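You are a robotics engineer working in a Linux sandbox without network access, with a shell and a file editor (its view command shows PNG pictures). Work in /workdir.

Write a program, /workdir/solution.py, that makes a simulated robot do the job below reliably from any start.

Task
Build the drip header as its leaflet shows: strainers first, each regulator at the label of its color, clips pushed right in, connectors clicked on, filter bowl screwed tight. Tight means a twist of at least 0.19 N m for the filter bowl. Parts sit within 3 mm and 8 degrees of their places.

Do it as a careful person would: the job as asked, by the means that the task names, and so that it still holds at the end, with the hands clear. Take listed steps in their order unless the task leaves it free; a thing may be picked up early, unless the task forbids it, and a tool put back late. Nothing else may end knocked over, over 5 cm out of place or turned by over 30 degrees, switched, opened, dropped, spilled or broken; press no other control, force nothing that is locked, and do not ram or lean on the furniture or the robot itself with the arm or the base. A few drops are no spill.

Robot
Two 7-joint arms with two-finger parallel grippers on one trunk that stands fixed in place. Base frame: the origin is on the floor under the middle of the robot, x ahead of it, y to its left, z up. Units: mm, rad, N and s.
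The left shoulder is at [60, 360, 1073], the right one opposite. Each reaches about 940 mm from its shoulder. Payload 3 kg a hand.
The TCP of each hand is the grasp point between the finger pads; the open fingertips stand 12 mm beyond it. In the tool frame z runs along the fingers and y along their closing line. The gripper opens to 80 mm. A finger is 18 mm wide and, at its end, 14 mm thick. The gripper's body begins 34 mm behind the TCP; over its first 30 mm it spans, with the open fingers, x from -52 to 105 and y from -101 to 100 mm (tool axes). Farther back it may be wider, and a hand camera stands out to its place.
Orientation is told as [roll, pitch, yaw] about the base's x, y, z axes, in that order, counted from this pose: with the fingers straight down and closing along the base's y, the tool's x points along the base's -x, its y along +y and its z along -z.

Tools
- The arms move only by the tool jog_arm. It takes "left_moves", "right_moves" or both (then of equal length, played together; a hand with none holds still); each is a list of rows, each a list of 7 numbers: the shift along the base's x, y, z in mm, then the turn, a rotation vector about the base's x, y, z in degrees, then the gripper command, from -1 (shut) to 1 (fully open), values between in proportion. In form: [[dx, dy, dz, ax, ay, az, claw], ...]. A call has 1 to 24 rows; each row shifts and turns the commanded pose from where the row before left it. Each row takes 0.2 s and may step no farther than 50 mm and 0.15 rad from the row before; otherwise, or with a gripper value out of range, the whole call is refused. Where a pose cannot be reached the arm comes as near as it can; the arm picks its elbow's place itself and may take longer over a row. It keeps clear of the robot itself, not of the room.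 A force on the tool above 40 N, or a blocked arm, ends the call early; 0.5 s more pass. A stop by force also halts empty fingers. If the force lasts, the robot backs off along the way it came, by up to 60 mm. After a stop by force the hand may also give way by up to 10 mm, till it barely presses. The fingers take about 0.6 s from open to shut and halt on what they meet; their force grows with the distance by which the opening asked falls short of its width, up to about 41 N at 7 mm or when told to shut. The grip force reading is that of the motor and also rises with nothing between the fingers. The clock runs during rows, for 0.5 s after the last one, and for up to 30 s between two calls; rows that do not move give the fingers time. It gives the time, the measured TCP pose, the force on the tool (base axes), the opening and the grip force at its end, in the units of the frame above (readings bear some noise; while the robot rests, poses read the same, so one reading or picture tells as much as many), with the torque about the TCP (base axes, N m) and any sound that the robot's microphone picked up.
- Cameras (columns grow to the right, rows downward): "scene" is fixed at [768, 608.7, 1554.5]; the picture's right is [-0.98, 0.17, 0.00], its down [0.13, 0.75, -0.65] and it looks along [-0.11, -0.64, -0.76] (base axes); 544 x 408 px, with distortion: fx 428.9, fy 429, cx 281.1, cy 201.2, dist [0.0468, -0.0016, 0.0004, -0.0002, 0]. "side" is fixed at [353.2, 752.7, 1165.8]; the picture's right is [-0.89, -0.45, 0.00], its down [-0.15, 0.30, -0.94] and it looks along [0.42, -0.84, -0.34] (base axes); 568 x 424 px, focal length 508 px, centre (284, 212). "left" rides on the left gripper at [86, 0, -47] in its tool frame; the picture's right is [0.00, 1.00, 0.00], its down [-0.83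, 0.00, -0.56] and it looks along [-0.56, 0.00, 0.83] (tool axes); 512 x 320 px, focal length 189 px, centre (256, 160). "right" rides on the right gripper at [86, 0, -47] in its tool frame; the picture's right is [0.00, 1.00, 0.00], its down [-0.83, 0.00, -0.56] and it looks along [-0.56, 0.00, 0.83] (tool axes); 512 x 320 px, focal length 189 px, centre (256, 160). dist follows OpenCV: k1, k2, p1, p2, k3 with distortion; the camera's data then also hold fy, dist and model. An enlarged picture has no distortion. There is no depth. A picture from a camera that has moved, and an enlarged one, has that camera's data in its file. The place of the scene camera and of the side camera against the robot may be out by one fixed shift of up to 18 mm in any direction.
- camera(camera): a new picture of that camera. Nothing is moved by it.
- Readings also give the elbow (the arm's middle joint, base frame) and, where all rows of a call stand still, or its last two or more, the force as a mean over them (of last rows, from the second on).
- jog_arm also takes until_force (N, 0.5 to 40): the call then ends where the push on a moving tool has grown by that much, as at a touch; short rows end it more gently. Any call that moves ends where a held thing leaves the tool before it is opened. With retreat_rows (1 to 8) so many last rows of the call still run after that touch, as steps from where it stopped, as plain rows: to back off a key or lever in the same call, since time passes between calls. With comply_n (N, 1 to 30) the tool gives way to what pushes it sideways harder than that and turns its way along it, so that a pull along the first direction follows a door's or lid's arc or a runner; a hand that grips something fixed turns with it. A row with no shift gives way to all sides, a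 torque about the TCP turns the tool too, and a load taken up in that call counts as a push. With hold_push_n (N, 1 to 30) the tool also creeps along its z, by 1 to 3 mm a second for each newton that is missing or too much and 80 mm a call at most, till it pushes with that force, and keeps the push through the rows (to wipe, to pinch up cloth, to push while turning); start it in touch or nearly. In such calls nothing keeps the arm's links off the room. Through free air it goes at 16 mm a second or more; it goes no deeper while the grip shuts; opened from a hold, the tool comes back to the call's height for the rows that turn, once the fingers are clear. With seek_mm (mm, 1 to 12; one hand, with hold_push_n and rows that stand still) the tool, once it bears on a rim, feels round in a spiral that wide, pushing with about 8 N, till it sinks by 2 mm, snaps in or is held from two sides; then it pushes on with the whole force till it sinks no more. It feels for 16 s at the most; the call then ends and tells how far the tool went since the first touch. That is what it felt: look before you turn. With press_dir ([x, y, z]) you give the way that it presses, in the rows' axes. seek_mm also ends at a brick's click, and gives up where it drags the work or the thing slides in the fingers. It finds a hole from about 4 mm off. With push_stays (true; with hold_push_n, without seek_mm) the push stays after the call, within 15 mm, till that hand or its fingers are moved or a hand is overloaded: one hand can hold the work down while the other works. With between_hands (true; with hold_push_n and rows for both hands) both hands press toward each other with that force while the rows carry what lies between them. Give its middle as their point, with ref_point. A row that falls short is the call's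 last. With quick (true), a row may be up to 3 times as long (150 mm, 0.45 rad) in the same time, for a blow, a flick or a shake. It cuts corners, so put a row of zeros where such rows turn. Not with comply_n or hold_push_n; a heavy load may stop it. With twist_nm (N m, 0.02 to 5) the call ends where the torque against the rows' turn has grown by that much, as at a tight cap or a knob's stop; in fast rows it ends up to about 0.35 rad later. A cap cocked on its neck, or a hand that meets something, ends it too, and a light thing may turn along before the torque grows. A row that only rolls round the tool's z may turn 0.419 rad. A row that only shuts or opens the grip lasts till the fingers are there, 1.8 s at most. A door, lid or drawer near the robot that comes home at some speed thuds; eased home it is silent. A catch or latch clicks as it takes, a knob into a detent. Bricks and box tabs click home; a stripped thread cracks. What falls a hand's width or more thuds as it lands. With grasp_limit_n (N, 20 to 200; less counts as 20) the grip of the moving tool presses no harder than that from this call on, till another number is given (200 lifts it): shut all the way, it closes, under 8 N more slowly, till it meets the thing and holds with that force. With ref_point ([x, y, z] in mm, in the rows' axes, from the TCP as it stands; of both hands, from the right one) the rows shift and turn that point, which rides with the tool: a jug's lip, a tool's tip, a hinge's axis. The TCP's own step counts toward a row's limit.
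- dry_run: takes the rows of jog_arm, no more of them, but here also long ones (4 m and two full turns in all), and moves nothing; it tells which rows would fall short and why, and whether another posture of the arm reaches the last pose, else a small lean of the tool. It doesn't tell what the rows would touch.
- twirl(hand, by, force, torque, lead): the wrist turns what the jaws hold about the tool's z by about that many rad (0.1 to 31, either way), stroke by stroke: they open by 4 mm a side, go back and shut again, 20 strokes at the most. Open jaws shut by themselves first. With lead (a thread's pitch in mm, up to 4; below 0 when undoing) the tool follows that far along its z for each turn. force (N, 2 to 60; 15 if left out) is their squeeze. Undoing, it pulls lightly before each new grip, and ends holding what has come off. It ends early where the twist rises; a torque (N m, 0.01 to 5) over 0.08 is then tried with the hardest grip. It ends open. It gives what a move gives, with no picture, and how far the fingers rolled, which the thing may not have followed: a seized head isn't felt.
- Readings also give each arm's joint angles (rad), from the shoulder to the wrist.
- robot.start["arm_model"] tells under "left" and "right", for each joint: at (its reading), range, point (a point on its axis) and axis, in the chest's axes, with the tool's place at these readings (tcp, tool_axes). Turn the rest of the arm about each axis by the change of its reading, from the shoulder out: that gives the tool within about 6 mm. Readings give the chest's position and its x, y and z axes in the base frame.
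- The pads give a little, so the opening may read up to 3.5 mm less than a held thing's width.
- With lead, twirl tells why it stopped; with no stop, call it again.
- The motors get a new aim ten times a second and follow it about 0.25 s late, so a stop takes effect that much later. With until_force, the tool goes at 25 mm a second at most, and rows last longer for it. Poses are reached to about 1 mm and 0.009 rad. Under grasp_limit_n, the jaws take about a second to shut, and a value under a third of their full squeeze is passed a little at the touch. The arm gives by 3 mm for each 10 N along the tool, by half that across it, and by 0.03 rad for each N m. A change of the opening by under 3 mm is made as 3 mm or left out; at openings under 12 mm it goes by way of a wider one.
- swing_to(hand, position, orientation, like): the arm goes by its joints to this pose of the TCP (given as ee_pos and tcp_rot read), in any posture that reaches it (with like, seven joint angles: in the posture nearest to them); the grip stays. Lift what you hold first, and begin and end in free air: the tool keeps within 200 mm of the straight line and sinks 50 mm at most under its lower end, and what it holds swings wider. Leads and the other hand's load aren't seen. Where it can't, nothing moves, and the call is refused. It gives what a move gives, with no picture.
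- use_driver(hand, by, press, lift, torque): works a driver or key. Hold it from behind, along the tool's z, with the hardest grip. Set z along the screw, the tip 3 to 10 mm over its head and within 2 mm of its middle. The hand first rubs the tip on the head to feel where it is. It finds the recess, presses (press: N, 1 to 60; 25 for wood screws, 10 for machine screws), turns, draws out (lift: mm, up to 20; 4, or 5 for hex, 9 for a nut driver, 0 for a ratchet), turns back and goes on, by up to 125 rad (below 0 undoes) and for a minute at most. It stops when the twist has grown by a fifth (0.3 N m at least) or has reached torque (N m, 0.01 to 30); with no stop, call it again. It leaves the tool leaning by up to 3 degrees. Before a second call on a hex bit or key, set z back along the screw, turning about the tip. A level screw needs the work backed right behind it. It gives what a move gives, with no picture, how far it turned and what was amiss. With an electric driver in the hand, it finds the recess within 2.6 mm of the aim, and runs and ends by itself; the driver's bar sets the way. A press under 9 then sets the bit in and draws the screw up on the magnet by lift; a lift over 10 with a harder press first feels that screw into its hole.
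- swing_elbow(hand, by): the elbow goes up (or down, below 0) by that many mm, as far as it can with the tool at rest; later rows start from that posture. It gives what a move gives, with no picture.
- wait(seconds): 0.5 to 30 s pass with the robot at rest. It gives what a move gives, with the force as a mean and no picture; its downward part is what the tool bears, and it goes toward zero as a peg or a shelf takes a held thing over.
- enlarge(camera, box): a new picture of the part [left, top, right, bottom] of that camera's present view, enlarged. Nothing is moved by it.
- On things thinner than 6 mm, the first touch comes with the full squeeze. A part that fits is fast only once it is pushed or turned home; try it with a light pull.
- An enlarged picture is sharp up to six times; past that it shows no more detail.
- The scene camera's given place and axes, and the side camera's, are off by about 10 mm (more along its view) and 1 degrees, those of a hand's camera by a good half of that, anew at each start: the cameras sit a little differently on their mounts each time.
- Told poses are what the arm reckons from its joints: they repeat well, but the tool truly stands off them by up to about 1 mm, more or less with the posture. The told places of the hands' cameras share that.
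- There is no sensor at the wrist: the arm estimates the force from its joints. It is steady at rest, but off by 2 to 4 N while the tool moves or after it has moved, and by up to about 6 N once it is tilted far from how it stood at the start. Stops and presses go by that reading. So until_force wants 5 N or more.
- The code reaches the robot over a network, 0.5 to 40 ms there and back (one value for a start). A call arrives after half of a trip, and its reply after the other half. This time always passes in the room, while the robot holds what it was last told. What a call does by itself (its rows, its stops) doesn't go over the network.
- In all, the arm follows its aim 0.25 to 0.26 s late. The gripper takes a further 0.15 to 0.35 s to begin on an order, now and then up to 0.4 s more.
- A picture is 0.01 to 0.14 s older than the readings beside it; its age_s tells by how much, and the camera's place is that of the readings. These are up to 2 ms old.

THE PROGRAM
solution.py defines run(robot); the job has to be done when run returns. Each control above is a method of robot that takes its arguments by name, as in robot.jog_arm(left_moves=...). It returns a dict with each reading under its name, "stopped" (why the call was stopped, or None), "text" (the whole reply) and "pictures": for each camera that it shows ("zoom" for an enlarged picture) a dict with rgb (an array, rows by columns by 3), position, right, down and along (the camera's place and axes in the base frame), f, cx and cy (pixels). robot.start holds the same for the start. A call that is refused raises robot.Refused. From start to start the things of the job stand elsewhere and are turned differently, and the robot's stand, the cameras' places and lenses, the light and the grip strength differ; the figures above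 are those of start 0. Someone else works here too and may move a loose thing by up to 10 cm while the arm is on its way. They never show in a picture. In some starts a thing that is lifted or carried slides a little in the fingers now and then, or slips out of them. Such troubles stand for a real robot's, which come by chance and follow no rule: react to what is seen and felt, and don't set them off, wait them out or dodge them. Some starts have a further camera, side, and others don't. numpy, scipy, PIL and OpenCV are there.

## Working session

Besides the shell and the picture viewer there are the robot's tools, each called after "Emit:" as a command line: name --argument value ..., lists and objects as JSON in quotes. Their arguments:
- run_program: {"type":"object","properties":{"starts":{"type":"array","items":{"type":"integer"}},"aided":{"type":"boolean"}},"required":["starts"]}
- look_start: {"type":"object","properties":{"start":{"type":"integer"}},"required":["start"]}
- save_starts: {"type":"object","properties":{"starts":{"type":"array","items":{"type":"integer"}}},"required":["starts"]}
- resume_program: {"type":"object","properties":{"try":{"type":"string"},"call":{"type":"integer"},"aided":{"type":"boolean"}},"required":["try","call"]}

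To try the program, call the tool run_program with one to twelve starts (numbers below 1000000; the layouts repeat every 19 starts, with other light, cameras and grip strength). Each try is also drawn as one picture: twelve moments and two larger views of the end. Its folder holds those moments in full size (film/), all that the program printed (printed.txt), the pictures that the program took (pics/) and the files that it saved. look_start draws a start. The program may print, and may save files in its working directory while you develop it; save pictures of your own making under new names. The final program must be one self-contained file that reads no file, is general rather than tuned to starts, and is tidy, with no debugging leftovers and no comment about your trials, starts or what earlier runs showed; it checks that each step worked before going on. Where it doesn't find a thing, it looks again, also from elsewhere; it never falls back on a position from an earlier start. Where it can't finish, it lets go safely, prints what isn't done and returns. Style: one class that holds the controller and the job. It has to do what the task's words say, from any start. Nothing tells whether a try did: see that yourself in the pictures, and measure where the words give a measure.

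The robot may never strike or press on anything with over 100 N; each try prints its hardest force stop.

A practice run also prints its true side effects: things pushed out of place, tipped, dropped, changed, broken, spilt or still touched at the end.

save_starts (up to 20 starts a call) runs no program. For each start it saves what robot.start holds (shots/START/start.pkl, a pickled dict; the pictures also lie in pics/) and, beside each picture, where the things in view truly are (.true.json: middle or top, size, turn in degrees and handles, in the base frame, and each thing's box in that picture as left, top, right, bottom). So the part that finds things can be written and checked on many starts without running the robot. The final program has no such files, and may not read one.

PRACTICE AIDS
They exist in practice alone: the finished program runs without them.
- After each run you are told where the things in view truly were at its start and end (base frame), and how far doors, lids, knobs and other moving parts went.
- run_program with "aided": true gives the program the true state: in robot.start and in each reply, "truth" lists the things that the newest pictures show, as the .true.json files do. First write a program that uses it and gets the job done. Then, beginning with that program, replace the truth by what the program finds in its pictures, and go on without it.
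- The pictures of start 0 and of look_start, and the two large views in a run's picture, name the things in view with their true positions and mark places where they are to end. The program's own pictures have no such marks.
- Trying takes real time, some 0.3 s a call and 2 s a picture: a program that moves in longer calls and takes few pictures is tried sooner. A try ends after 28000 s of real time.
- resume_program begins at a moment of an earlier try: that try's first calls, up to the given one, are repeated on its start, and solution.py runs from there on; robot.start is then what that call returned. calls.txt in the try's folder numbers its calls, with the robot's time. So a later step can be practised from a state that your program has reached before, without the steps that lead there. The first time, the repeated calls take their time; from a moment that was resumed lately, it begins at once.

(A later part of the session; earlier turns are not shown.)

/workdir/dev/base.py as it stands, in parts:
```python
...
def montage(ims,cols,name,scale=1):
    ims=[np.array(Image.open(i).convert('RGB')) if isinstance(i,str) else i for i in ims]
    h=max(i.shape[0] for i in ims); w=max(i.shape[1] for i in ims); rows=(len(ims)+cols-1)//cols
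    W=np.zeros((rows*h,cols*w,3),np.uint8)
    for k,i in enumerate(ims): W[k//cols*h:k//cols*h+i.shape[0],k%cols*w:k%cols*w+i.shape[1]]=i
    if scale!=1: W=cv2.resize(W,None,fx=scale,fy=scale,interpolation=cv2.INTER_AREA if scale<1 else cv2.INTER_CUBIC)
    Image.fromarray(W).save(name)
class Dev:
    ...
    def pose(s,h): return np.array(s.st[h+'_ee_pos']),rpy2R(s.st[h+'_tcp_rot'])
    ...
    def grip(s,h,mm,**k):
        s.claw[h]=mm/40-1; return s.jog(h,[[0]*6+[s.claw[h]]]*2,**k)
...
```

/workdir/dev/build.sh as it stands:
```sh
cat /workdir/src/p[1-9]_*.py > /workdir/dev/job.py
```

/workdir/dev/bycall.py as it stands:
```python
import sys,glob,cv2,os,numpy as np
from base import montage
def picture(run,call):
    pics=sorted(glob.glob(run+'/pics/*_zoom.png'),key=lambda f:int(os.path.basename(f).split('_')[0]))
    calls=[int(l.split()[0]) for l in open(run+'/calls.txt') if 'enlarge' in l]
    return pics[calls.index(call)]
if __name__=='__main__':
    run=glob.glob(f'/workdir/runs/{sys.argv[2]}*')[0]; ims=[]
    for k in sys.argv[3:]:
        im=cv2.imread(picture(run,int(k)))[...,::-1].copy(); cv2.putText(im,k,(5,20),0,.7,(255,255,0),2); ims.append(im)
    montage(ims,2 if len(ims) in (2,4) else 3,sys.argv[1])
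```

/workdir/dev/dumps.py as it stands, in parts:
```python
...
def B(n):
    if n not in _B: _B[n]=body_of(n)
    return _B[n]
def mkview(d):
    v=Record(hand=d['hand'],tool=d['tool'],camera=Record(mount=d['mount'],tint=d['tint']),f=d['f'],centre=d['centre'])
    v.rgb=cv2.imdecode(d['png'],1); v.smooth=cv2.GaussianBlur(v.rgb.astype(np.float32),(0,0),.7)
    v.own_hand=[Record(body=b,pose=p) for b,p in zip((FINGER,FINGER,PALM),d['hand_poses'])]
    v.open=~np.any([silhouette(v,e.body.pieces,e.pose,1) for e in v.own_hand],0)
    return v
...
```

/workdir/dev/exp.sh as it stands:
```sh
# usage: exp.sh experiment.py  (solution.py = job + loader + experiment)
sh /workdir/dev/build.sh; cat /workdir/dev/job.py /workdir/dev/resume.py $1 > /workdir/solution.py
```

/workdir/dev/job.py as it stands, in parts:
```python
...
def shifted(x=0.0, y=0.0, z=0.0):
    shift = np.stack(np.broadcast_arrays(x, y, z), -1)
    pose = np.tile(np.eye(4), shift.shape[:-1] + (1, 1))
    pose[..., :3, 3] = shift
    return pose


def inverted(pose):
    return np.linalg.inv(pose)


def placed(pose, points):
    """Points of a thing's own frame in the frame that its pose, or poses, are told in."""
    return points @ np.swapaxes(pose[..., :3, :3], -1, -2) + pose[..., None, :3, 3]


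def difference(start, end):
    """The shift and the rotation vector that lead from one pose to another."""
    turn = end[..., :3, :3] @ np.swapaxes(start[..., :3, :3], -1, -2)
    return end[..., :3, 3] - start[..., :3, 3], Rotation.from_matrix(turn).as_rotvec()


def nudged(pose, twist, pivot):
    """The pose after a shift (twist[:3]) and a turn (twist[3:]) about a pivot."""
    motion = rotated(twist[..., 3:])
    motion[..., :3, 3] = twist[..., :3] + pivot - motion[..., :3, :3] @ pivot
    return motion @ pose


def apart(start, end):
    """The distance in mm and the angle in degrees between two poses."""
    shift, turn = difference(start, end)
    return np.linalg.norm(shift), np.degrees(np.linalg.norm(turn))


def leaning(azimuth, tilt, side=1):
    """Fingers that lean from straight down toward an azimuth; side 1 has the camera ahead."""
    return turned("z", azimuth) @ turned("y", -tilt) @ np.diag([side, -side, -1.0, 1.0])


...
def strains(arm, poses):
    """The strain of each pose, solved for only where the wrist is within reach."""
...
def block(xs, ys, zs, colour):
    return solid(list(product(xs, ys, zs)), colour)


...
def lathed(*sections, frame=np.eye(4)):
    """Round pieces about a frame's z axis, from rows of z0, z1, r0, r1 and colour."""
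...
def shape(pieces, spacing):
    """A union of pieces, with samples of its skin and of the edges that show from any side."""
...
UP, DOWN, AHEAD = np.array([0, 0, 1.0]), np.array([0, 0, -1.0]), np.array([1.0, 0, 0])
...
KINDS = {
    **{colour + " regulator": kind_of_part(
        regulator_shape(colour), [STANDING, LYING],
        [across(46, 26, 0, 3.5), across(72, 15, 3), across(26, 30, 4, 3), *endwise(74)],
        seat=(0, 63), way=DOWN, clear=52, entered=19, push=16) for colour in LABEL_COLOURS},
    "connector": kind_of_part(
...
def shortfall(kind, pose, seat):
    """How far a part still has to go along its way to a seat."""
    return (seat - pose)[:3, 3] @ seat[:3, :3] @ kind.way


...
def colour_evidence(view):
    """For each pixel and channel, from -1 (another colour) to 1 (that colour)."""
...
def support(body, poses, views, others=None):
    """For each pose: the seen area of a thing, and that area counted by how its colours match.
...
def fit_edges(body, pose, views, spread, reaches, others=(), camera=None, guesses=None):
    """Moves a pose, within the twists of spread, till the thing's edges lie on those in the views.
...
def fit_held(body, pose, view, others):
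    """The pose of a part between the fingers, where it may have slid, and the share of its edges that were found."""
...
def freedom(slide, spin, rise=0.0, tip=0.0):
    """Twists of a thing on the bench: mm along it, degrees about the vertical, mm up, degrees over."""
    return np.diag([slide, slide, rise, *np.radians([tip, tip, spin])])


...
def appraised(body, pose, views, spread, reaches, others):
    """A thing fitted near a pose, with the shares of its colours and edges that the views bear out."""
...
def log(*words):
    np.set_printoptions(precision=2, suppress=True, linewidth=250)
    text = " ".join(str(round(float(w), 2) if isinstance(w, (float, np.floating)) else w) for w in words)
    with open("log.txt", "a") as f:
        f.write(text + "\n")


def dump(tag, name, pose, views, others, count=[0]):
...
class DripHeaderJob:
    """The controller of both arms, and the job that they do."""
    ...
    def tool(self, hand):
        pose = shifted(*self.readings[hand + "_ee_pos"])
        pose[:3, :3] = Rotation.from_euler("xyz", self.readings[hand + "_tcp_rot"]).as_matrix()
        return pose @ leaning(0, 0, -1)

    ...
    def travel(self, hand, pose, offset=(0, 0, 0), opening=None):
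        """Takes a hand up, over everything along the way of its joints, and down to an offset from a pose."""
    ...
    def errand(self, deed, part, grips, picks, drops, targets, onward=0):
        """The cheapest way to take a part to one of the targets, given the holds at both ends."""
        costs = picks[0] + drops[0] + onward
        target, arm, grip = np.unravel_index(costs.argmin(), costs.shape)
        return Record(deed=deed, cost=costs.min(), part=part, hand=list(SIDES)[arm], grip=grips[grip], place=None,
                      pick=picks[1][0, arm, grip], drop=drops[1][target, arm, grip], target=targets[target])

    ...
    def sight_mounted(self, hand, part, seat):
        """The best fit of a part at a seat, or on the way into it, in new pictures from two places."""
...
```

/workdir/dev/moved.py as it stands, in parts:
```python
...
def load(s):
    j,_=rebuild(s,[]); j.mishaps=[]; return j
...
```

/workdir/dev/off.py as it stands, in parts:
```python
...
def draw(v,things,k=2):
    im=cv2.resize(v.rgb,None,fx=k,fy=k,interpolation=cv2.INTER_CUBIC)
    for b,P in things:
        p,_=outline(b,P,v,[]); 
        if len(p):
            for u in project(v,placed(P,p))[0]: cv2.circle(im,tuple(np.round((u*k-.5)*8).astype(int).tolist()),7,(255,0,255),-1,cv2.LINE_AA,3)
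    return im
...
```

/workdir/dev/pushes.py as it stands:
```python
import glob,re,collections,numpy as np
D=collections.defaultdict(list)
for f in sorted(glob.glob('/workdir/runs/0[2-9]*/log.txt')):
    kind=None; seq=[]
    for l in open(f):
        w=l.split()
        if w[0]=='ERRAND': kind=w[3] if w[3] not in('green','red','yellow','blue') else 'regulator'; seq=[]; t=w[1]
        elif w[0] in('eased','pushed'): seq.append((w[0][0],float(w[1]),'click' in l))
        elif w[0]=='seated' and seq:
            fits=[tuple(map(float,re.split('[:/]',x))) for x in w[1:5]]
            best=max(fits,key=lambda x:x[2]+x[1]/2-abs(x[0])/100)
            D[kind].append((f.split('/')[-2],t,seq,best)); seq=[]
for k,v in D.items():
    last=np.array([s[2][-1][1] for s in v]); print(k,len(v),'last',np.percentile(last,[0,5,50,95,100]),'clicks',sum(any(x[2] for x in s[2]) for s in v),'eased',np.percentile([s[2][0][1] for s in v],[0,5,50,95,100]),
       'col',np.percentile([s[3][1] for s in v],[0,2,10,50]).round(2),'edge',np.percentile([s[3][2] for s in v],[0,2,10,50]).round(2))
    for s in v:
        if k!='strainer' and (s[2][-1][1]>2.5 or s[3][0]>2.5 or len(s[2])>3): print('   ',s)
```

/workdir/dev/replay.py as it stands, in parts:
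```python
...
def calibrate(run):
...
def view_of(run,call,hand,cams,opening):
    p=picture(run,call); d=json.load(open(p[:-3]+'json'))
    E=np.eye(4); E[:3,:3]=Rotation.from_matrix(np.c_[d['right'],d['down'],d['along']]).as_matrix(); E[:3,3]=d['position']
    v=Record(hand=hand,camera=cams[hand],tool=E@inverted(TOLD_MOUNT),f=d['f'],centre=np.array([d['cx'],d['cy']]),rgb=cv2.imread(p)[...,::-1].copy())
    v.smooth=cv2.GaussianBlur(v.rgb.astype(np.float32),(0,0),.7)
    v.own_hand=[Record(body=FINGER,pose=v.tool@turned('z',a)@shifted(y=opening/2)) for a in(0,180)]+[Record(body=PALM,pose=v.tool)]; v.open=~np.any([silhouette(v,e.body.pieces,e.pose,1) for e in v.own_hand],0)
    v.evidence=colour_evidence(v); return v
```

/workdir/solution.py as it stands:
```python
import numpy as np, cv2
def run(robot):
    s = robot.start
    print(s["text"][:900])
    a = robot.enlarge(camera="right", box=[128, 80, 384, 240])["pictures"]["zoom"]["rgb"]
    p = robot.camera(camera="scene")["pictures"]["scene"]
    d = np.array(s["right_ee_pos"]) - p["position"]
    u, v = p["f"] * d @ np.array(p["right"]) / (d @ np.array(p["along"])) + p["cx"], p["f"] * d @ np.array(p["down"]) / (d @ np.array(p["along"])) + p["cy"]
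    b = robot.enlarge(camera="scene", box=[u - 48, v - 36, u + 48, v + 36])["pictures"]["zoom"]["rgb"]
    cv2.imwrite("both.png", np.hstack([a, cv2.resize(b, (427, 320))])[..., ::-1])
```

View /tmp/a.png

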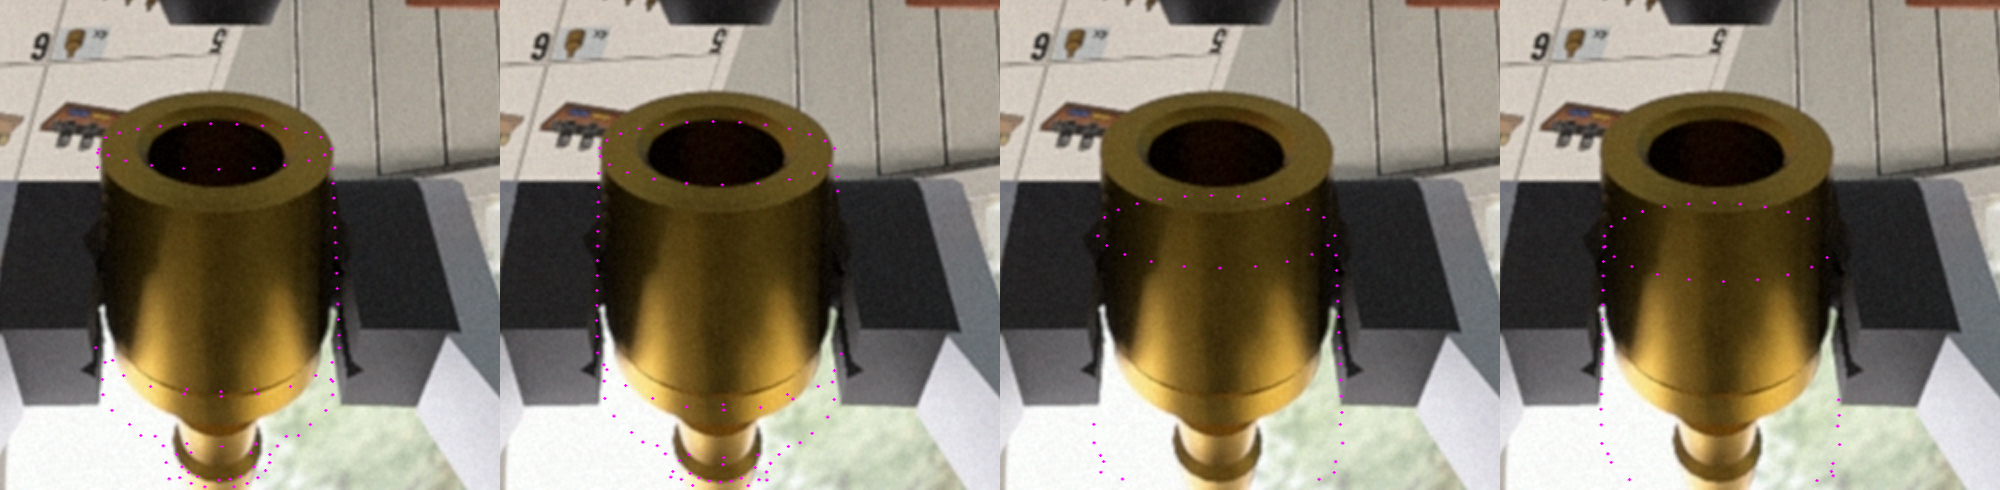

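```bash
cd /workdir && sed -i "s/if w\[0\]=='ERRAND': kind/if not w or (w[0]=='ERRAND' and len(w)<4): continue\n        if w[0]=='ERRAND': kind/; s/'click' in l/'heard' in l/" dev/pushes.py && python3 dev/pushes.py | cut -c1-220; cat src/p2_shapes.py; cat dev/dumps.py
```

```text
strainer 178 last [ 5.08    5.42    6.07    6.8935 54.11  ] clicks 0 eased [ 5.08    5.42    6.085   8.4915 44.04  ] col [-0.36  0.25  0.26  0.28] edge [0.47 0.63 0.77 0.86]
regulator 167 last [-0.95  -0.482  0.13   0.798  1.13 ] clicks 0 eased [-0.97   0.08   0.75   1.336  1.88 ] col [0.57 0.58 0.6  0.65] edge [0.82 0.84 0.86 0.91]
clip 167 last [-1.11  -0.537 -0.18   1.141 36.86 ] clicks 0 eased [-0.65  -0.434 -0.06   2.866 35.37 ] col [-0.7   0.42  0.51  0.62] edge [0.33 0.81 0.92 0.97]
    ('029_start21', '500.8', [('e', 8.95, False), ('p', 8.23, False), ('p', 7.43, False), ('e', -0.09, False), ('p', -0.19, False)], (0.5, 0.64, 0.89))
    ('029_start23', '640.0', [('e', 2.74, False), ('p', 2.72, False), ('p', 2.73, False)], (1.2, 0.71, 1.0))
    ('029_start25', '1812.3', [('e', 12.17, False), ('p', 10.34, False), ('p', 9.82, False), ('e', 11.66, False), ('p', 11.03, False), ('p', 10.67, False), ('e', 12.45, False), ('p', 11.35, False), ('p', 10.95, False), (
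    ('029_start37', '616.3', [('e', 11.26, False), ('p', 8.96, False), ('p', 8.58, False), ('e', 10.57, False), ('p', 10.25, False), ('p', 9.85, False), ('e', 10.58, False), ('p', 8.58, False), ('p', 8.34, False), ('e', 
    ('029_start37', '856.5', [('e', 8.53, False), ('p', 6.86, False), ('p', 6.26, False)], (6.2, 0.66, 0.93))
    ('029_start50', '651.9', [('e', 35.37, False), ('e', 34.65, False), ('e', 34.25, False), ('e', 35.41, False), ('e', 35.62, False), ('e', 36.04, False), ('e', 34.76, False), ('e', 35.05, False), ('e', 35.66, False), (
    ('034_start38', '816.7', [('e', 3.69, False), ('p', 3.6, False), ('p', 3.5, False)], (1.3, 0.69, 0.99))
    ('038_start46', '610.2', [('e', 3.81, False), ('p', 3.8, False), ('p', 3.77, False)], (0.9, 0.81, 0.98))
connector 158 last [-4.38   -2.116  -0.15    0.3775  3.55  ] clicks 158 eased [ 5.49    8.0715 10.235  11.4615 23.24  ] col [0.41 0.53 0.58 0.62] edge [0.89 0.92 0.94 0.97]
    ('038_start55', '815.0', [('e', 23.24, False), ('e', 23.19, False), ('e', 20.66, False), ('e', 21.44, False), ('e', 21.08, False), ('e', 19.86, False), ('e', 14.45, False), ('p', 3.55, True), ('p', 3.55, False)], (0.
screen 38 last [0.42   0.5195 0.89   1.8415 3.41  ] clicks 0 eased [0.63   0.6895 1.04   2.0055 3.37  ] col [0.73 0.73 0.75 0.79] edge [0.78 0.79 0.88 0.93]
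    ('028_start43', '994.6', [('e', 3.37, False), ('p', 3.4, False), ('p', 3.41, False)], (-0.1, 0.75, 0.9))
    ('034_start40', '884.7', [('e', 0.63, False), ('p', 0.53, False)], (2.7, 0.78, 0.89))
bowl 40 last [-0.62  -0.302  0.55   2.613  3.31 ] clicks 0 eased [-0.62  -0.302  0.55   2.613  3.31 ] col [0.35 0.35 0.37 0.52] edge [0.87 0.88 0.9  0.95]
    ('028_start43', '1104.9', [('e', 3.31, False)], (0.4, 0.39, 0.9))
    ('032_start37', '1270.9', [('e', 2.59, False)], (0.9, 0.52, 0.97))
    ('034_start71', '1728.4', [('e', 1.77, False)], (2.9, 0.62, 1.0))
    ('034_start71', '1728.4', [('e', 3.05, False)], (1.4, 0.62, 0.98))
None 5 last [-1.42  -1.316 -0.49  10.762 11.62 ] clicks 0 eased [ 0.06   1.774  8.97  17.578 18.41 ] col [0.56 0.56 0.58 0.61] edge [0.95 0.95 0.95 0.97]
    ('033_start37', '1270.9', [('e', 8.97, False), ('p', 8.07, False), ('p', 7.33, False)], (6.4, 0.7, 0.95))
    ('033_start37', '1270.9', [('e', 14.25, False), ('p', 13.52, False), ('p', 13.12, False), ('e', 12.42, False), ('p', 11.96, False), ('p', 11.62, False)], (11.0, 0.7, 0.97))


# ---------------------------------------------------------------- shapes

FACETS = 16


def solid(corners, colour):
    """A convex piece: its corners, bounding planes, faces and sharp edges."""
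    corners = np.array(corners, float)
    hull = ConvexHull(corners)
    planes = np.unique(hull.equations.round(4), axis=0)
    edges = [corners[np.delete(hull.simplices[face], corner)]
             for (face, corner), other in np.ndenumerate(hull.neighbors)
             if face < other and hull.equations[face, :3] @ hull.equations[other, :3] < 0.85]
    return Record(corners=corners, planes=planes, colour=colour, edges=edges, barrel=None,
                  faces=corners[hull.simplices], normals=hull.equations[:, :3])


def block(xs, ys, zs, colour):
    return solid(list(product(xs, ys, zs)), colour)


def ring(radius, z, count):
    angles = np.arange(count) * 2 * np.pi / count
    return np.c_[radius * np.cos(angles), radius * np.sin(angles), np.full(count, z)]


def lathed(*sections, frame=np.eye(4)):
    """Round pieces about a frame's z axis, from rows of z0, z1, r0, r1 and colour."""
    pieces = []
    for z0, z1, r0, r1, colour in sections:
        piece = solid(placed(frame, np.r_[ring(r0, z0, FACETS), ring(r1, z1, FACETS)]), colour)
        piece.edges, piece.barrel = [], (frame, z0, z1, r0, r1)
        pieces.append(piece)
    return pieces


def stroke(start, end, spacing):
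    """Points along a line, each followed by the line's direction."""
    count = max(1, round(np.linalg.norm(end - start) / spacing))
    points = start + np.outer((np.arange(count) + 0.5) / count, end - start)
    return np.c_[points, np.tile(unit(end - start), (count, 1))]


def shape(pieces, spacing):
    """A union of pieces, with samples of its skin and of the edges that show from any side."""
    planes = np.tile([0, 0, 0, -1.0], (len(pieces), max(len(p.planes) for p in pieces), 1))
    skin, colours, edges = [], [], []
    for index, piece in enumerate(pieces):
        planes[index, :len(piece.planes)] = piece.planes
        sides = piece.faces[:, 1:] - piece.faces[:, :1]
        areas = np.cumsum(np.linalg.norm(np.cross(sides[:, 0], sides[:, 1]), axis=1) / 2)
        face = np.searchsorted(areas, np.arange(spacing ** 2 / 2, areas[-1], spacing ** 2))
        shares = np.outer(np.arange(1, len(face) + 1), [0.7549, 0.5698]) % 1
        shares = np.where(shares.sum(1, keepdims=True) > 1, 1 - shares, shares)
        points = piece.faces[face, 0] + np.einsum("ni,nij->nj", shares, sides[face])
        skin.append(np.c_[points, piece.normals[face]])
        colours += [piece.colour] * len(face)
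        edges += [stroke(start, end, 0.7 * spacing) for start, end in piece.edges]
        if piece.barrel:
            frame, z0, z1, r0, r1 = piece.barrel
            for radius, z in ((r0, z0), (r1, z1)):
                rim = placed(frame, ring(radius, z, 24))
                edges.append(np.c_[rim, unit(np.roll(rim, 1, 0) - np.roll(rim, -1, 0))])
    skin, edges = np.vstack(skin), np.vstack(edges)
    probes = skin[:, :3] + 0.05 * skin[:, 3:]
    bare = ((planes[..., :3] @ probes.T + planes[..., 3:]).max(1) > 0).all(0)
    edges = edges[np.unique(edges[:, :3].round(1), axis=0, return_index=True)[1]]
    return Record(pieces=pieces, planes=planes, spacing=spacing, edges=edges,
                  points=skin[bare, :3], normals=skin[bare, 3:], colours=np.array(colours)[bare],
                  corners=np.vstack([piece.corners for piece in pieces]),
                  round=all(piece.barrel for piece in pieces))


def hull_points(body):
    return np.r_[body.points, body.edges[:, :3], body.corners]


def slab(*levels):
    """A piece of the hand, from rows of z and the extents in x and y there."""
    return solid([(x, y, z) for z, xs, ys in levels for x in xs for y in ys], "white")


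TOLD_MOUNT = shifted(86, 0, -47) @ turned("y", -34.14) @ turned("z", 90)
FINGER = shape([slab((12, (-9, 9), (0, 14)), (-10, (-9, 9), (0, 15))),
                slab((-10, (-9, 9), (0, 17)), (-22, (-11, 11), (0, 27)), (-36, (-11, 11), (0, 27)))], 3.5)
PALM = shape([slab((-34, (-20, 20), (-102, 102)), (-100, (-32, 32), (-102, 102)))], 8)
WRIST = shape([slab((-45, (-53, -20), (-17, 17)), (-82, (-53, -20), (-17, 17))),
               slab((-42, (75, 110), (-15, 15)), (-76, (75, 110), (-15, 15))),
               slab((-58, (80, 100), (-8, 8)), (-125, (10, 40), (-8, 8))),
               *lathed((-300, -100, 66, 52, "white"))], 12)


def hand_points(opening, fingers_only=False):
    finger = hull_points(FINGER) + (0, opening / 2, 0)
    return np.vstack([finger, finger * (1, -1, 1), *map(hull_points, () if fingers_only else (PALM, WRIST))])
from off import *
import glob
def body_of(n):
    return header_shape(LABEL_COLOURS) if n=='header' else RACK if n=='rack' else KINDS[n].body
_B={}
def B(n):
    if n not in _B: _B[n]=body_of(n)
    return _B[n]
def mkview(d):
    v=Record(hand=d['hand'],tool=d['tool'],camera=Record(mount=d['mount'],tint=d['tint']),f=d['f'],centre=d['centre'])
    v.rgb=cv2.imdecode(d['png'],1); v.smooth=cv2.GaussianBlur(v.rgb.astype(np.float32),(0,0),.7)
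    v.own_hand=[Record(body=b,pose=p) for b,p in zip((FINGER,FINGER,PALM),d['hand_poses'])]
    v.open=~np.any([silhouette(v,e.body.pieces,e.pose,1) for e in v.own_hand],0)
    return v
def dumps(runs,tag=None,name=None,evidence=False):
    for f in sorted(sum([glob.glob(f'/workdir/runs/{r}*/dump*.pkl') for r in runs.split(',')],[])):
        d=pickle.load(open(f,'rb'))
        if (tag and d['tag']!=tag) or (name and name not in d['name']): continue
        r=Record(file=f,tag=d['tag'],name=d['name'],pose=d['pose'],body=B(d['name']),views=[mkview(v) for v in d['views']],others=[Record(name=n,body=B(n),pose=p) for n,p in d['others']],raw=d)
        if evidence:
            for v in r.views: v.evidence=colour_evidence(v)
        yield r
def crop(v,body,P,k=3,size=130,overlay=True):
    im=draw(v,[(body,P)] if overlay else [],k); c=project(v,middle(body,P)[None])[0][0]*k
    im=np.pad(im,((size*k,)*2,(size*k,)*2,(0,0))); x,y=np.clip(c,0,FILM*k).astype(int)
    return im[y:y+2*size*k,x:x+2*size*k]
```

```bash
cd /workdir && cat > /tmp/h.py <<'EOF'
from replay import *
run='/workdir/runs/045_start76'
try: cams,H=pickle.load(open('/tmp/c76.pkl','rb'))
except Exception: cams,H=calibrate(run); pickle.dump((cams,H),open('/tmp/c76.pkl','wb'))
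v=view_of(run,418,'right',cams,26.1)
old=KINDS['connector'].body
new=shape(lathed((-0.04,0,7.9,7.9,"dark"),(0, 20.1, 13.45, 13.45, "yellow"), (20.1, 24.7, 12.6, 12.6, "yellow"),
                     (24.7, 26.2, 12.6, 11.1, "yellow"), (26.2, 32, 5.3, 4.4, "yellow"),
                     (32, 38, 5.7, 4.4, "yellow"), (38, 44, 5.7, 4.3, "yellow")), 4)
g=shifted(-3.5,0,17)@leaning(0,45,-1); P=v.tool@inverted(g); ims=[]
axes = v.tool[:3, :3].T
play = np.block([[np.diag([2, 0.5, 2]) @ axes, np.zeros((3, 3))],[np.zeros((3, 3)), np.diag(np.radians([0.5, 4, 0.5])) @ axes]])
slides = np.random.default_rng(0).normal(size=(300, 6)) * (1, 0, 1, 0, 1, 0) @ play
for b in (old,new):
    fits=sorted([fit_edges(b, s, [v], play, (3, 1.5, 1, 0.7, 0.4), []) for s in nudged(P, 2.5*slides, v.tool[:3, 3])],key=lambda f:-f[1])
    for p,e in fits[:4]+[fit_held(b,P,v,[])]: print(round(e,2),axes@difference(P,p)[0],np.degrees(axes@difference(P,p)[1]),difference(P,p)[0], support(b,p[None],[v],[]))
    ims+=[draw(v,[(b,fits[0][0])],2),draw(v,[(b,p)],2)]
montage([i[150:,300:800] for i in ims],4,'/tmp/a.png')
EOF
dev/py /tmp/h.py
```

```text
0.75 [-0.25  0.21  0.16] [ 0.14 18.34 -0.19] [0.15 0.33 0.07] (array([892.06]), array([473.23]))
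0.75 [-0.15  0.21  0.09] [ 0.15 18.25 -0.21] [0.04 0.27 0.04] (array([892.11]), array([475.61]))
0.75 [-0.18  0.21  0.11] [ 0.14 18.27 -0.2 ] [0.07 0.29 0.05] (array([892.1]), array([474.14]))
0.74 [-0.28  0.21  0.18] [ 0.15 18.35 -0.21] [0.17 0.35 0.08] (array([892.05]), array([473.26]))
0.56 [ 0.67  0.28 -1.15] [-0.15  3.49  0.16] [-1.26 -0.4   0.35] (array([821.34]), array([255.03]))
0.66 [-3.37  0.37  1.3 ] [ 0.07 16.75 -0.11] [2.68 1.97 1.45] (array([1000.59]), array([394.97]))
0.65 [-2.85  0.25  0.97] [ 0.14 17.39 -0.18] [2.21 1.57 1.32] (array([1006.68]), array([390.43]))
0.63 [-2.89  0.26  0.97] [ 0.16 17.2  -0.21] [2.24 1.59 1.34] (array([1006.29]), array([384.72]))
0.63 [-0.93  0.18  2.47] [ -0.04 -13.08   0.04] [ 1.99  1.35 -1.1 ] (array([767.61]), array([429.75]))
0.55 [2.57 0.19 3.88] [-0.03 -0.48  0.03] [ 0.69  0.61 -4.56] (array([906.31]), array([356.06]))
```

View /tmp/a.png

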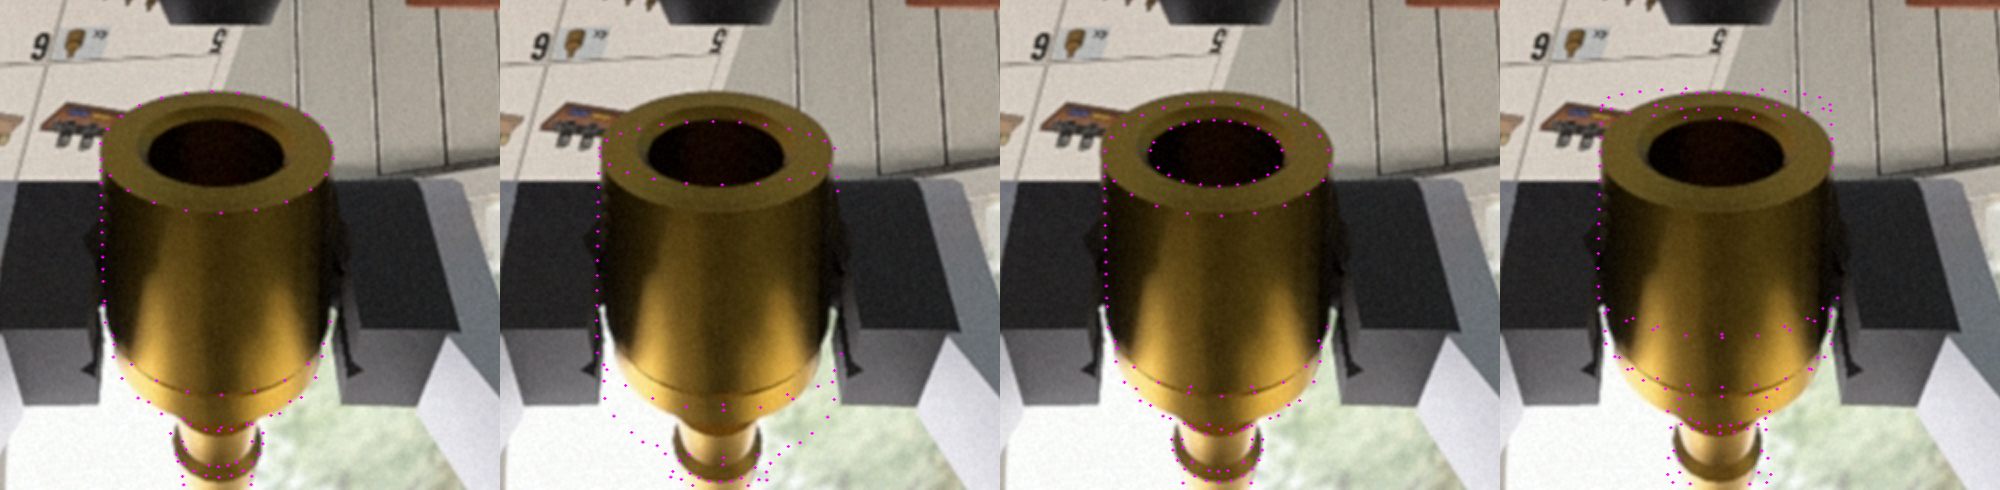

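```bash
cd /workdir && cat > dev/heldset.py <<'EOF'
# all candidate in-hand fits of the saved pictures -> data/held.pkl
from dumps import *
from multiprocessing import Pool
def load_one(f):
    d=pickle.load(open(f,'rb'))
    if d['tag']!='held': return None
    v=mkview(d['views'][0]); v.evidence=colour_evidence(v)
    return Record(file=f,name=d['name'],pose=d['pose'],body=B(d['name']),view=v,others=[Record(name=n,body=B(n),pose=p) for n,p in d['others']])
def one(f):
    r=load_one(f)
    if r is None: return None
    v=r.view; axes = v.tool[:3, :3].T
    others=[o for o in r.others if o.name!='rack' and np.linalg.norm(o.pose[:3,3]-v.tool[:3,3])<0]
    play = np.block([[np.diag([2, 0.5, 2]) @ axes, np.zeros((3, 3))],[np.zeros((3, 3)), np.diag(np.radians([0.5, 4, 0.5])) @ axes]])
    grid=np.array([(x,0,z,0,a,0) for x in(0,-2,2) for z in (0,-2,2) for a in np.arange(-6,6.1,1.5)])
    fits=[fit_edges(r.body, r.pose, [v], play, (2.5, 1.5, 1, 0.7, 0.7, 0.4), others)]+[fit_edges(r.body, s, [v], play, (2.5, 1.5, 1, 0.7, 0.4), others) for s in nudged(r.pose, grid@play, v.tool[:3, 3])]
    out=[]
    for p,e in fits:
        seen,m=np.ravel(support(r.body,p[None],[v],others))
        tcp=v.tool[:3,3]; sl=placed(p@inverted(r.pose),tcp[None])[0]-tcp
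        out.append(np.r_[e,m/(seen+0.05*len(r.body.points)*r.body.spacing**2),axes@sl,np.degrees(axes@difference(r.pose,p)[1]),apart(r.pose,p)])
    return dict(file=f,name=r.name,fits=np.array(out),poses=np.array([p for p,_ in fits]))
if __name__=='__main__':
    files=sorted(sum([glob.glob(f'/workdir/runs/{r}*/dump*.pkl') for r in sys.argv[1].split(',')],[]))
    with Pool(2) as p: R=[r for r in p.imap(one,files,8) if r]
    pickle.dump(R,open('/workdir/data/held.pkl','wb')); print(len(R))
EOF
ls -d runs/*/dump001.pkl | cut -d/ -f2 | cut -d_ -f1 | uniq -c | tr '\n' ' '; time timeout 570 dev/py dev/heldset.py 043
```

```text
      6 019       6 022       1 023       1 024       1 025       1 026       1 027       6 028       8 029       1 031       1 032       1 033       8 034       1 036       8 038       1 039       1 040       5 043       1 044 103
real	1m41.907s
user	3m14.507s
sys	0m1.109s
```

```bash
cd /workdir && time dev/py dev/heldset.py 019,022,028,029,034,038,043
```

```text
Still running in the background as job /tmp/bash_jobs.1000/9aca3c9a1966 (pid 28895).
```

```bash
cd /workdir && cat > /tmp/h.py <<'EOF'
from off import *
import collections
R=pickle.load(open('/workdir/data/held.pkl','rb')); print(len(R))
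for r in R:
    F=r['fits']; first=np.arange(len(F))==0
    old=(F[:,0]-(F[:,8]+F[:,9])/80+.06*first).argmax()
    new=(F[:,0]+F[:,1]/2-(F[:,8]+F[:,9]/3)/80+.04*first).argmax()
    r['old'],r['new']=old,new
    d=apart(r['poses'][old],r['poses'][new])
    if d[0]>1.2 or d[1]>4 or F[new,9]>7 or F[new,0]<0.5: print(r['file'][14:-4].replace('start','').replace('dump',''),r['name'][:9],'old',F[old,[0,1,2,4,6]],'new',F[new,[0,1,2,4,6]] if old!=new else '')
for k in ('strainer','regulator','clip','connector','screen','bowl'):
    E=np.array([r['fits'][r['new']] for r in R if k in r['name']]); print(k,len(E),np.percentile(E[:,0],[0,2,10,50]),np.percentile(E[:,1],[0,2,10,50]))
EOF
dev/py /tmp/h.py | tr -s ' '
```

```text
1085
019_19/031 clip old [ 0.15 -0.63 -0.46 0.99 1.33] new 
019_19/035 clip old [ 0.21 -0.6 1.16 -1.34 -1.59] new 
019_19/039 clip old [ 0.28 -0.13 -0.29 -0.1 1.02] new 
019_19/074 bowl old [ 0.69 0.22 -1.54 3.46 -0.63] new [ 0.67 0.24 0.12 3.05 -0.83]
019_19/081 bowl old [ 0.66 0.17 4.71 -0.84 -0.89] new [ 0.67 0.3 -0.4 3.91 -6.09]
019_26/035 clip old [ 0.28 -0.21 0.1 -1.27 1.33] new 
019_26/039 clip old [ 0.14 -0.61 1.29 -1.76 -1.29] new 
019_26/043 clip old [ 0.27 -0.14 0.45 -0.26 -0.62] new [ 0.36 -0.13 -1.54 -0.84 4.29]
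019_26/047 clip old [ 0.19 -0.62 -0.46 -1.25 0.72] new 
019_26/055 connector old [ 0.62 0.37 -0.35 -0.02 0.21] new [ 0.7 0.34 0.53 -0.29 2.99]
019_26/059 connector old [ 0.68 0.36 -0.51 -0.06 -0.04] new [ 0.71 0.52 -1.75 0.25 -4.68]
019_26/074 bowl old [ 0.61 0.29 0.35 -0.66 -0.25] new [ 0.68 0.34 -3.14 4.11 -0.43]
019_27/031 clip old [ 0.21 -0.61 0.68 -0.25 -0.24] new 
019_27/035 clip old [ 0.19 -0.6 -1.36 2.96 3.85] new 
019_27/040 clip old [ 0.8 0.42 0.19 -0.13 0.11] new [ 0.87 0.43 -0.57 0.62 -1.9 ]
019_27/047 clip old [ 0.41 -0.16 -0.42 -0.09 0.91] new 
019_27/056 connector old [ 0.64 0.42 -0.35 -0.1 -0.5 ] new [ 0.72 0.54 -3.42 0.64 4.83]
019_27/057 connector old [ 0.64 0.59 -1.65 0.35 0.08] new [ 0.76 0.58 1.48 -0.74 4.41]
019_32/033 clip old [ 0.27 -0.3 -0.59 -0.14 1.84] new 
019_32/037 clip old [ 0.21 -0.26 -0.02 -0.1 -0.21] new 
019_32/041 clip old [ 0.28 -0.21 -1.18 -0.19 3.7 ] new 
019_32/045 clip old [ 0.25 -0.29 0.79 -0.89 -0.75] new 
019_32/053 connector old [ 0.66 0.35 -1.18 0.18 -0.47] new [ 0.73 0.38 -1.99 0.27 -3.62]
019_34/002 strainer old [ 0.62 0.41 -0.27 0.48 -0.56] new [ 0.72 0.42 -3.9 2.64 0.4 ]
019_36/033 clip old [ 0.46 -0.17 0.92 -0.48 -0.34] new 
019_36/037 clip old [ 0.28 -0.22 -0.7 -0.27 2.19] new [ 0.38 -0.21 -2.48 -0.28 8.59]
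019_36/041 clip old [ 0.22 -0.65 2.33 -3.02 -3.02] new 
019_36/045 clip old [ 0.24 -0.62 0.32 -0.14 -0.3 ] new 
019_36/050 connector old [ 0.78 0.38 -3.57 1.81 3.35] new [ 0.79 0.4 -4.91 3.05 3.99]
019_36/067 connector old [ 0.69 0.32 0.15 -0.99 3.34] new [ 0.72 0.57 -2.46 -0.37 -5.23]
022_31/036 clip old [ 0.8 0.21 -3.43 -2.45 2.62] new [ 0.74 0.41 0.03 -0.48 -3.93]
022_33/002 strainer old [ 0.61 0.38 -1.04 0.56 0.65] new [ 0.69 0.41 -3.95 2.38 1.56]
022_53/057 connector old [ 0.72 0.49 -1.29 0.62 0.87] new [ 0.79 0.46 -0.73 0.55 3.6 ]
028_29/012 strainer old [0.65 0.46 2.37 0.74 0.51] new [ 0.69 0.49 -3.09 1.71 5.15]
028_29/013 strainer old [ 0.72 0.47 -1.05 3.3 1.33] new [ 0.75 0.48 -3.61 2.14 5.48]
028_29/015 strainer old [ 0.63 0.47 -1.29 3.54 1.37] new [ 0.69 0.49 -3.9 2.35 5.69]
028_29/018 strainer old [ 0.49 0.39 -0.38 0.18 -0.11] new [ 0.65 0.46 -4.4 3.11 5.12]
028_39/061 bowl old [ 0.9 0.53 0.27 -1.24 -0.99] new [0.96 0.57 0.09 2.07 2.26]
028_45/009 strainer old [ 0.81 0.61 -2.44 1.48 8.08] new 
028_45/011 strainer old [ 0.76 0.59 -3.01 1.82 4.14] new [ 0.79 0.61 -2.72 1.82 8.54]
028_45/013 strainer old [ 0.78 0.58 -2.77 1.5 2.35] new [ 0.79 0.6 -2.67 1.62 6.97]
028_45/014 strainer old [ 0.74 0.58 -3.05 1.8 3.78] new [ 0.77 0.61 -2.91 1.97 8.65]
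028_45/015 strainer old [ 0.76 0.59 -3.21 2.01 4.25] new [ 0.78 0.62 -2.98 2.12 8.91]
028_45/017 strainer old [ 0.8 0.61 -2.85 1.74 7.38] new 
028_52/032 yellow re old [ 0.79 0.58 -1.19 0.45 2.65] new [ 0.83 0.59 -0.81 0.98 -2.8 ]
028_52/065 connector old [0.69 0.43 1.02 0.05 0.45] new [ 0.74 0.42 -0.4 1.02 0.78]
029_25/021 strainer old [ 0.41 0.14 1.4 -1.51 -1.92] new 
029_25/022 strainer old [ 0.46 0.29 3.65 -4.08 0.15] new 
029_25/027 strainer old [ 0.61 0.46 1.15 -1.25 -1.2 ] new [ 0.64 0.46 -0.71 0.82 0.9 ]
029_25/028 strainer old [ 0.58 0.48 0.8 -0.71 -0.61] new [ 0.64 0.49 -1.11 1.45 1.66]
029_25/030 strainer old [ 0.58 0.43 0.25 -0.3 -0.69] new [ 0.65 0.44 0.55 -1.1 -3.69]
029_25/061 clip old [ 0.89 0.69 2.9 -0.07 -7.5 ] new 
029_25/072 clip old [ 0.7 0.56 0.43 -0.25 -0.78] new [ 0.78 0.63 -3.44 0.97 3.83]
029_37/044 clip old [ 0.84 0.72 0.05 0.11 -0.47] new [ 0.91 0.73 -2.45 1.21 3.94]
029_50/035 clip old [ 0.79 0.34 -1.15 0.96 1.53] new [ 0.78 0.37 0.62 -0.47 -2.76]
029_50/063 connector old [ 0.75 0.44 -0.02 0.67 -0.47] new [ 0.8 0.47 -1.25 1.73 -0.11]
034_38/039 clip old [ 0.76 0.44 2.54 -1.8 -0.7 ] new [0.91 0.4 0.65 0.39 9. ]
034_38/050 connector old [ 0.69 0.5 0.67 0.05 -1.6 ] new [ 0.73 0.58 -1.55 1.25 0.83]
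034_38/063 bowl old [ 0.62 0.09 0.06 -0.57 0.47] new [ 0.86 0.13 1.31 1.92 18.76]
034_41/044 connector old [ 0.65 0.51 0.23 -0.6 0.44] new [ 0.74 0.54 -2.87 0.17 -4.24]
034_42/032 clip old [ 0.61 0.5 1.63 -2. -0.35] new [ 0.72 0.46 3.28 -3.66 2.63]
034_44/007 strainer old [ 0.54 0.32 -1.39 -6.18 1.85] new [ 0.49 0.44 -4.01 -0.83 7.32]
034_44/058 connector old [0.71 0.45 0.22 0.56 0.14] new [ 0.76 0.5 -1. 0.99 4.58]
034_71/049 connector old [ 0.59 0.4 0.31 0.72 -1.87] new [ 0.63 0.45 -1.69 1.65 0.53]
038_47/008 strainer old [ 0.54 0.24 -1.57 0.88 -0.49] new [ 0.59 0.35 2.38 1.5 -1.16]
038_47/037 clip old [ 0.82 0.74 -0.62 0.21 0.96] new [ 0.89 0.74 -2.95 1.33 5.2 ]
038_54/059 bowl old [ 0.8 0.6 0.57 -0.87 0.67] new [ 0.88 0.69 -3. 5.12 1.39]
038_55/040 connector old [ 0.4 0.27 0.2 3.99 -0.23] new [ 0.42 0.38 5.88 3.4 -11.72]
038_55/041 connector old [ 0.48 0.28 0.41 -0.48 0.72] new [ 0.7 0.37 -8.8 6.64 5.5 ]
038_55/042 connector old [ 0.43 0.31 0.36 -0.01 2.22] new [ 0.64 0.41 -8.85 7.17 7.9 ]
038_55/043 connector old [ 0.49 0.35 -2.76 5. -0.92] new [ 0.56 0.37 -6.71 6.84 3.1 ]
038_55/044 connector old [ 0.44 0.31 -0.32 0.32 1.52] new 
038_55/045 connector old [ 0.48 0.3 -0.29 0.34 0.47] new 
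038_55/046 connector old [ 0.76 0.57 -10.14 7.06 15.99] new 
038_55/061 bowl old [ 0.61 0.38 0.81 -0.33 1.01] new [ 0.64 0.43 -0.52 -0.05 -1.96]
038_58/034 clip old [ 0.75 0.67 -0.02 0.66 0.81] new [ 0.83 0.65 -1.78 0.84 5.75]
043_90/016 green reg old [ 0.71 0.66 -0.85 1.02 2.28] new [ 0.73 0.67 -0.11 -0.44 -0.58]
strainer 226 [0.41 0.63 0.67 0.75] [0.14 0.3 0.34 0.41]
regulator 231 [0.59 0.72 0.78 0.83] [0.25 0.39 0.5 0.57]
clip 278 [0.14 0.21 0.77 0.87] [-0.65 -0.61 0.39 0.69]
connector 232 [0.42 0.61 0.69 0.76] [0.05 0.31 0.38 0.48]
screen 58 [0.71 0.75 0.77 0.82] [0.64 0.66 0.68 0.69]
bowl 60 [0.6 0.63 0.67 0.84] [0.06 0.07 0.13 0.43]
```

```bash
cd /workdir && cat > /tmp/h.py <<'EOF'
from replay import *
run='/workdir/runs/045_start92'
cams,H=calibrate(run); pickle.dump((cams,H),open('/tmp/c92.pkl','wb'))
V=[view_of(run,c,'right',cams,40.9) for c in (624,626)]
K=KINDS['connector']; seat=H['right']@shifted(0,-130,119); ims=[]
for gap in (0,5,10,15):
    f=appraised(K.body, seat @ shifted(*-gap * K.way), V, freedom(1.5, 3, 2, 2),(3, 2, 1.5, 1, 1), [])
    print(gap,shortfall(K,f.pose,seat),f.colours,f.edges,f.merit,difference(seat,f.pose))
EOF
dev/py /tmp/h.py
cat > /tmp/e.py <<'EOF'


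def run(robot):
    j = DripHeaderJob(robot)
    insert, plain = j.insert, dump
    def probing(errand):
        global dump
        dump = lambda tag, *rest: plain("empty", *rest)
        j.travel(errand.hand, errand.drop, 60 * UP, errand.grip.opening)
        log("EMPTY")
        j.sight_mounted(errand.hand, errand.part, j.headers[errand.hand] @ errand.place.seat)
        if errand.part.name == "connector":
            for place in [p for p in j.places if p.name == "connector"][1:3]:
                for az, tilt, side in ((0, 20, 1), (20, 35, 1), (-20, 55, 1), (0, 0, -1), (20, 45, -1)):
                    pose = j.header.pose @ place.seat @ shifted(z=17) @ leaning(az, tilt, side)
                    if np.isfinite(strains(j.arms[errand.hand], np.array([pose, shifted(-45, 0, 80) @ pose]))).all() and len(j.places) == 5:
                        j.travel(errand.hand, pose, 60 * UP, errand.grip.opening)
                        log("EMPTY")
                        j.sight_mounted(errand.hand, errand.part, j.headers[errand.hand] @ place.seat)
        dump = plain
        insert(errand)
    probing.__name__ = "insert"
    j.insert = probing
    j.tighten_bowl = lambda: None
    j.run()
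EOF
sh dev/exp.sh /tmp/e.py
```

```text
0 -1.2530874888774393 0.13940669536733483 0.5 0.5697033476836674 (array([ 0.03,  1.58, -1.25]), array([ 0.02, -0.03, -0.  ]))
5 5.619008570783075 0.13358316698309836 0.4580152671755725 0.5248068506671217 (array([-0.09,  0.8 ,  5.62]), array([-0.01, -0.03,  0.  ]))
10 11.036333304397079 0.05142182387858708 0.4074074074074074 0.4331183193467009 (array([-1.78,  0.72, 11.04]), array([0.01, 0.04, 0.  ]))
15 17.57006567119468 -0.07546798016569449 0.35384615384615387 0.31611216376330664 (array([-1.31,  0.23, 17.57]), array([-0.03,  0.  , -0.  ]))
```

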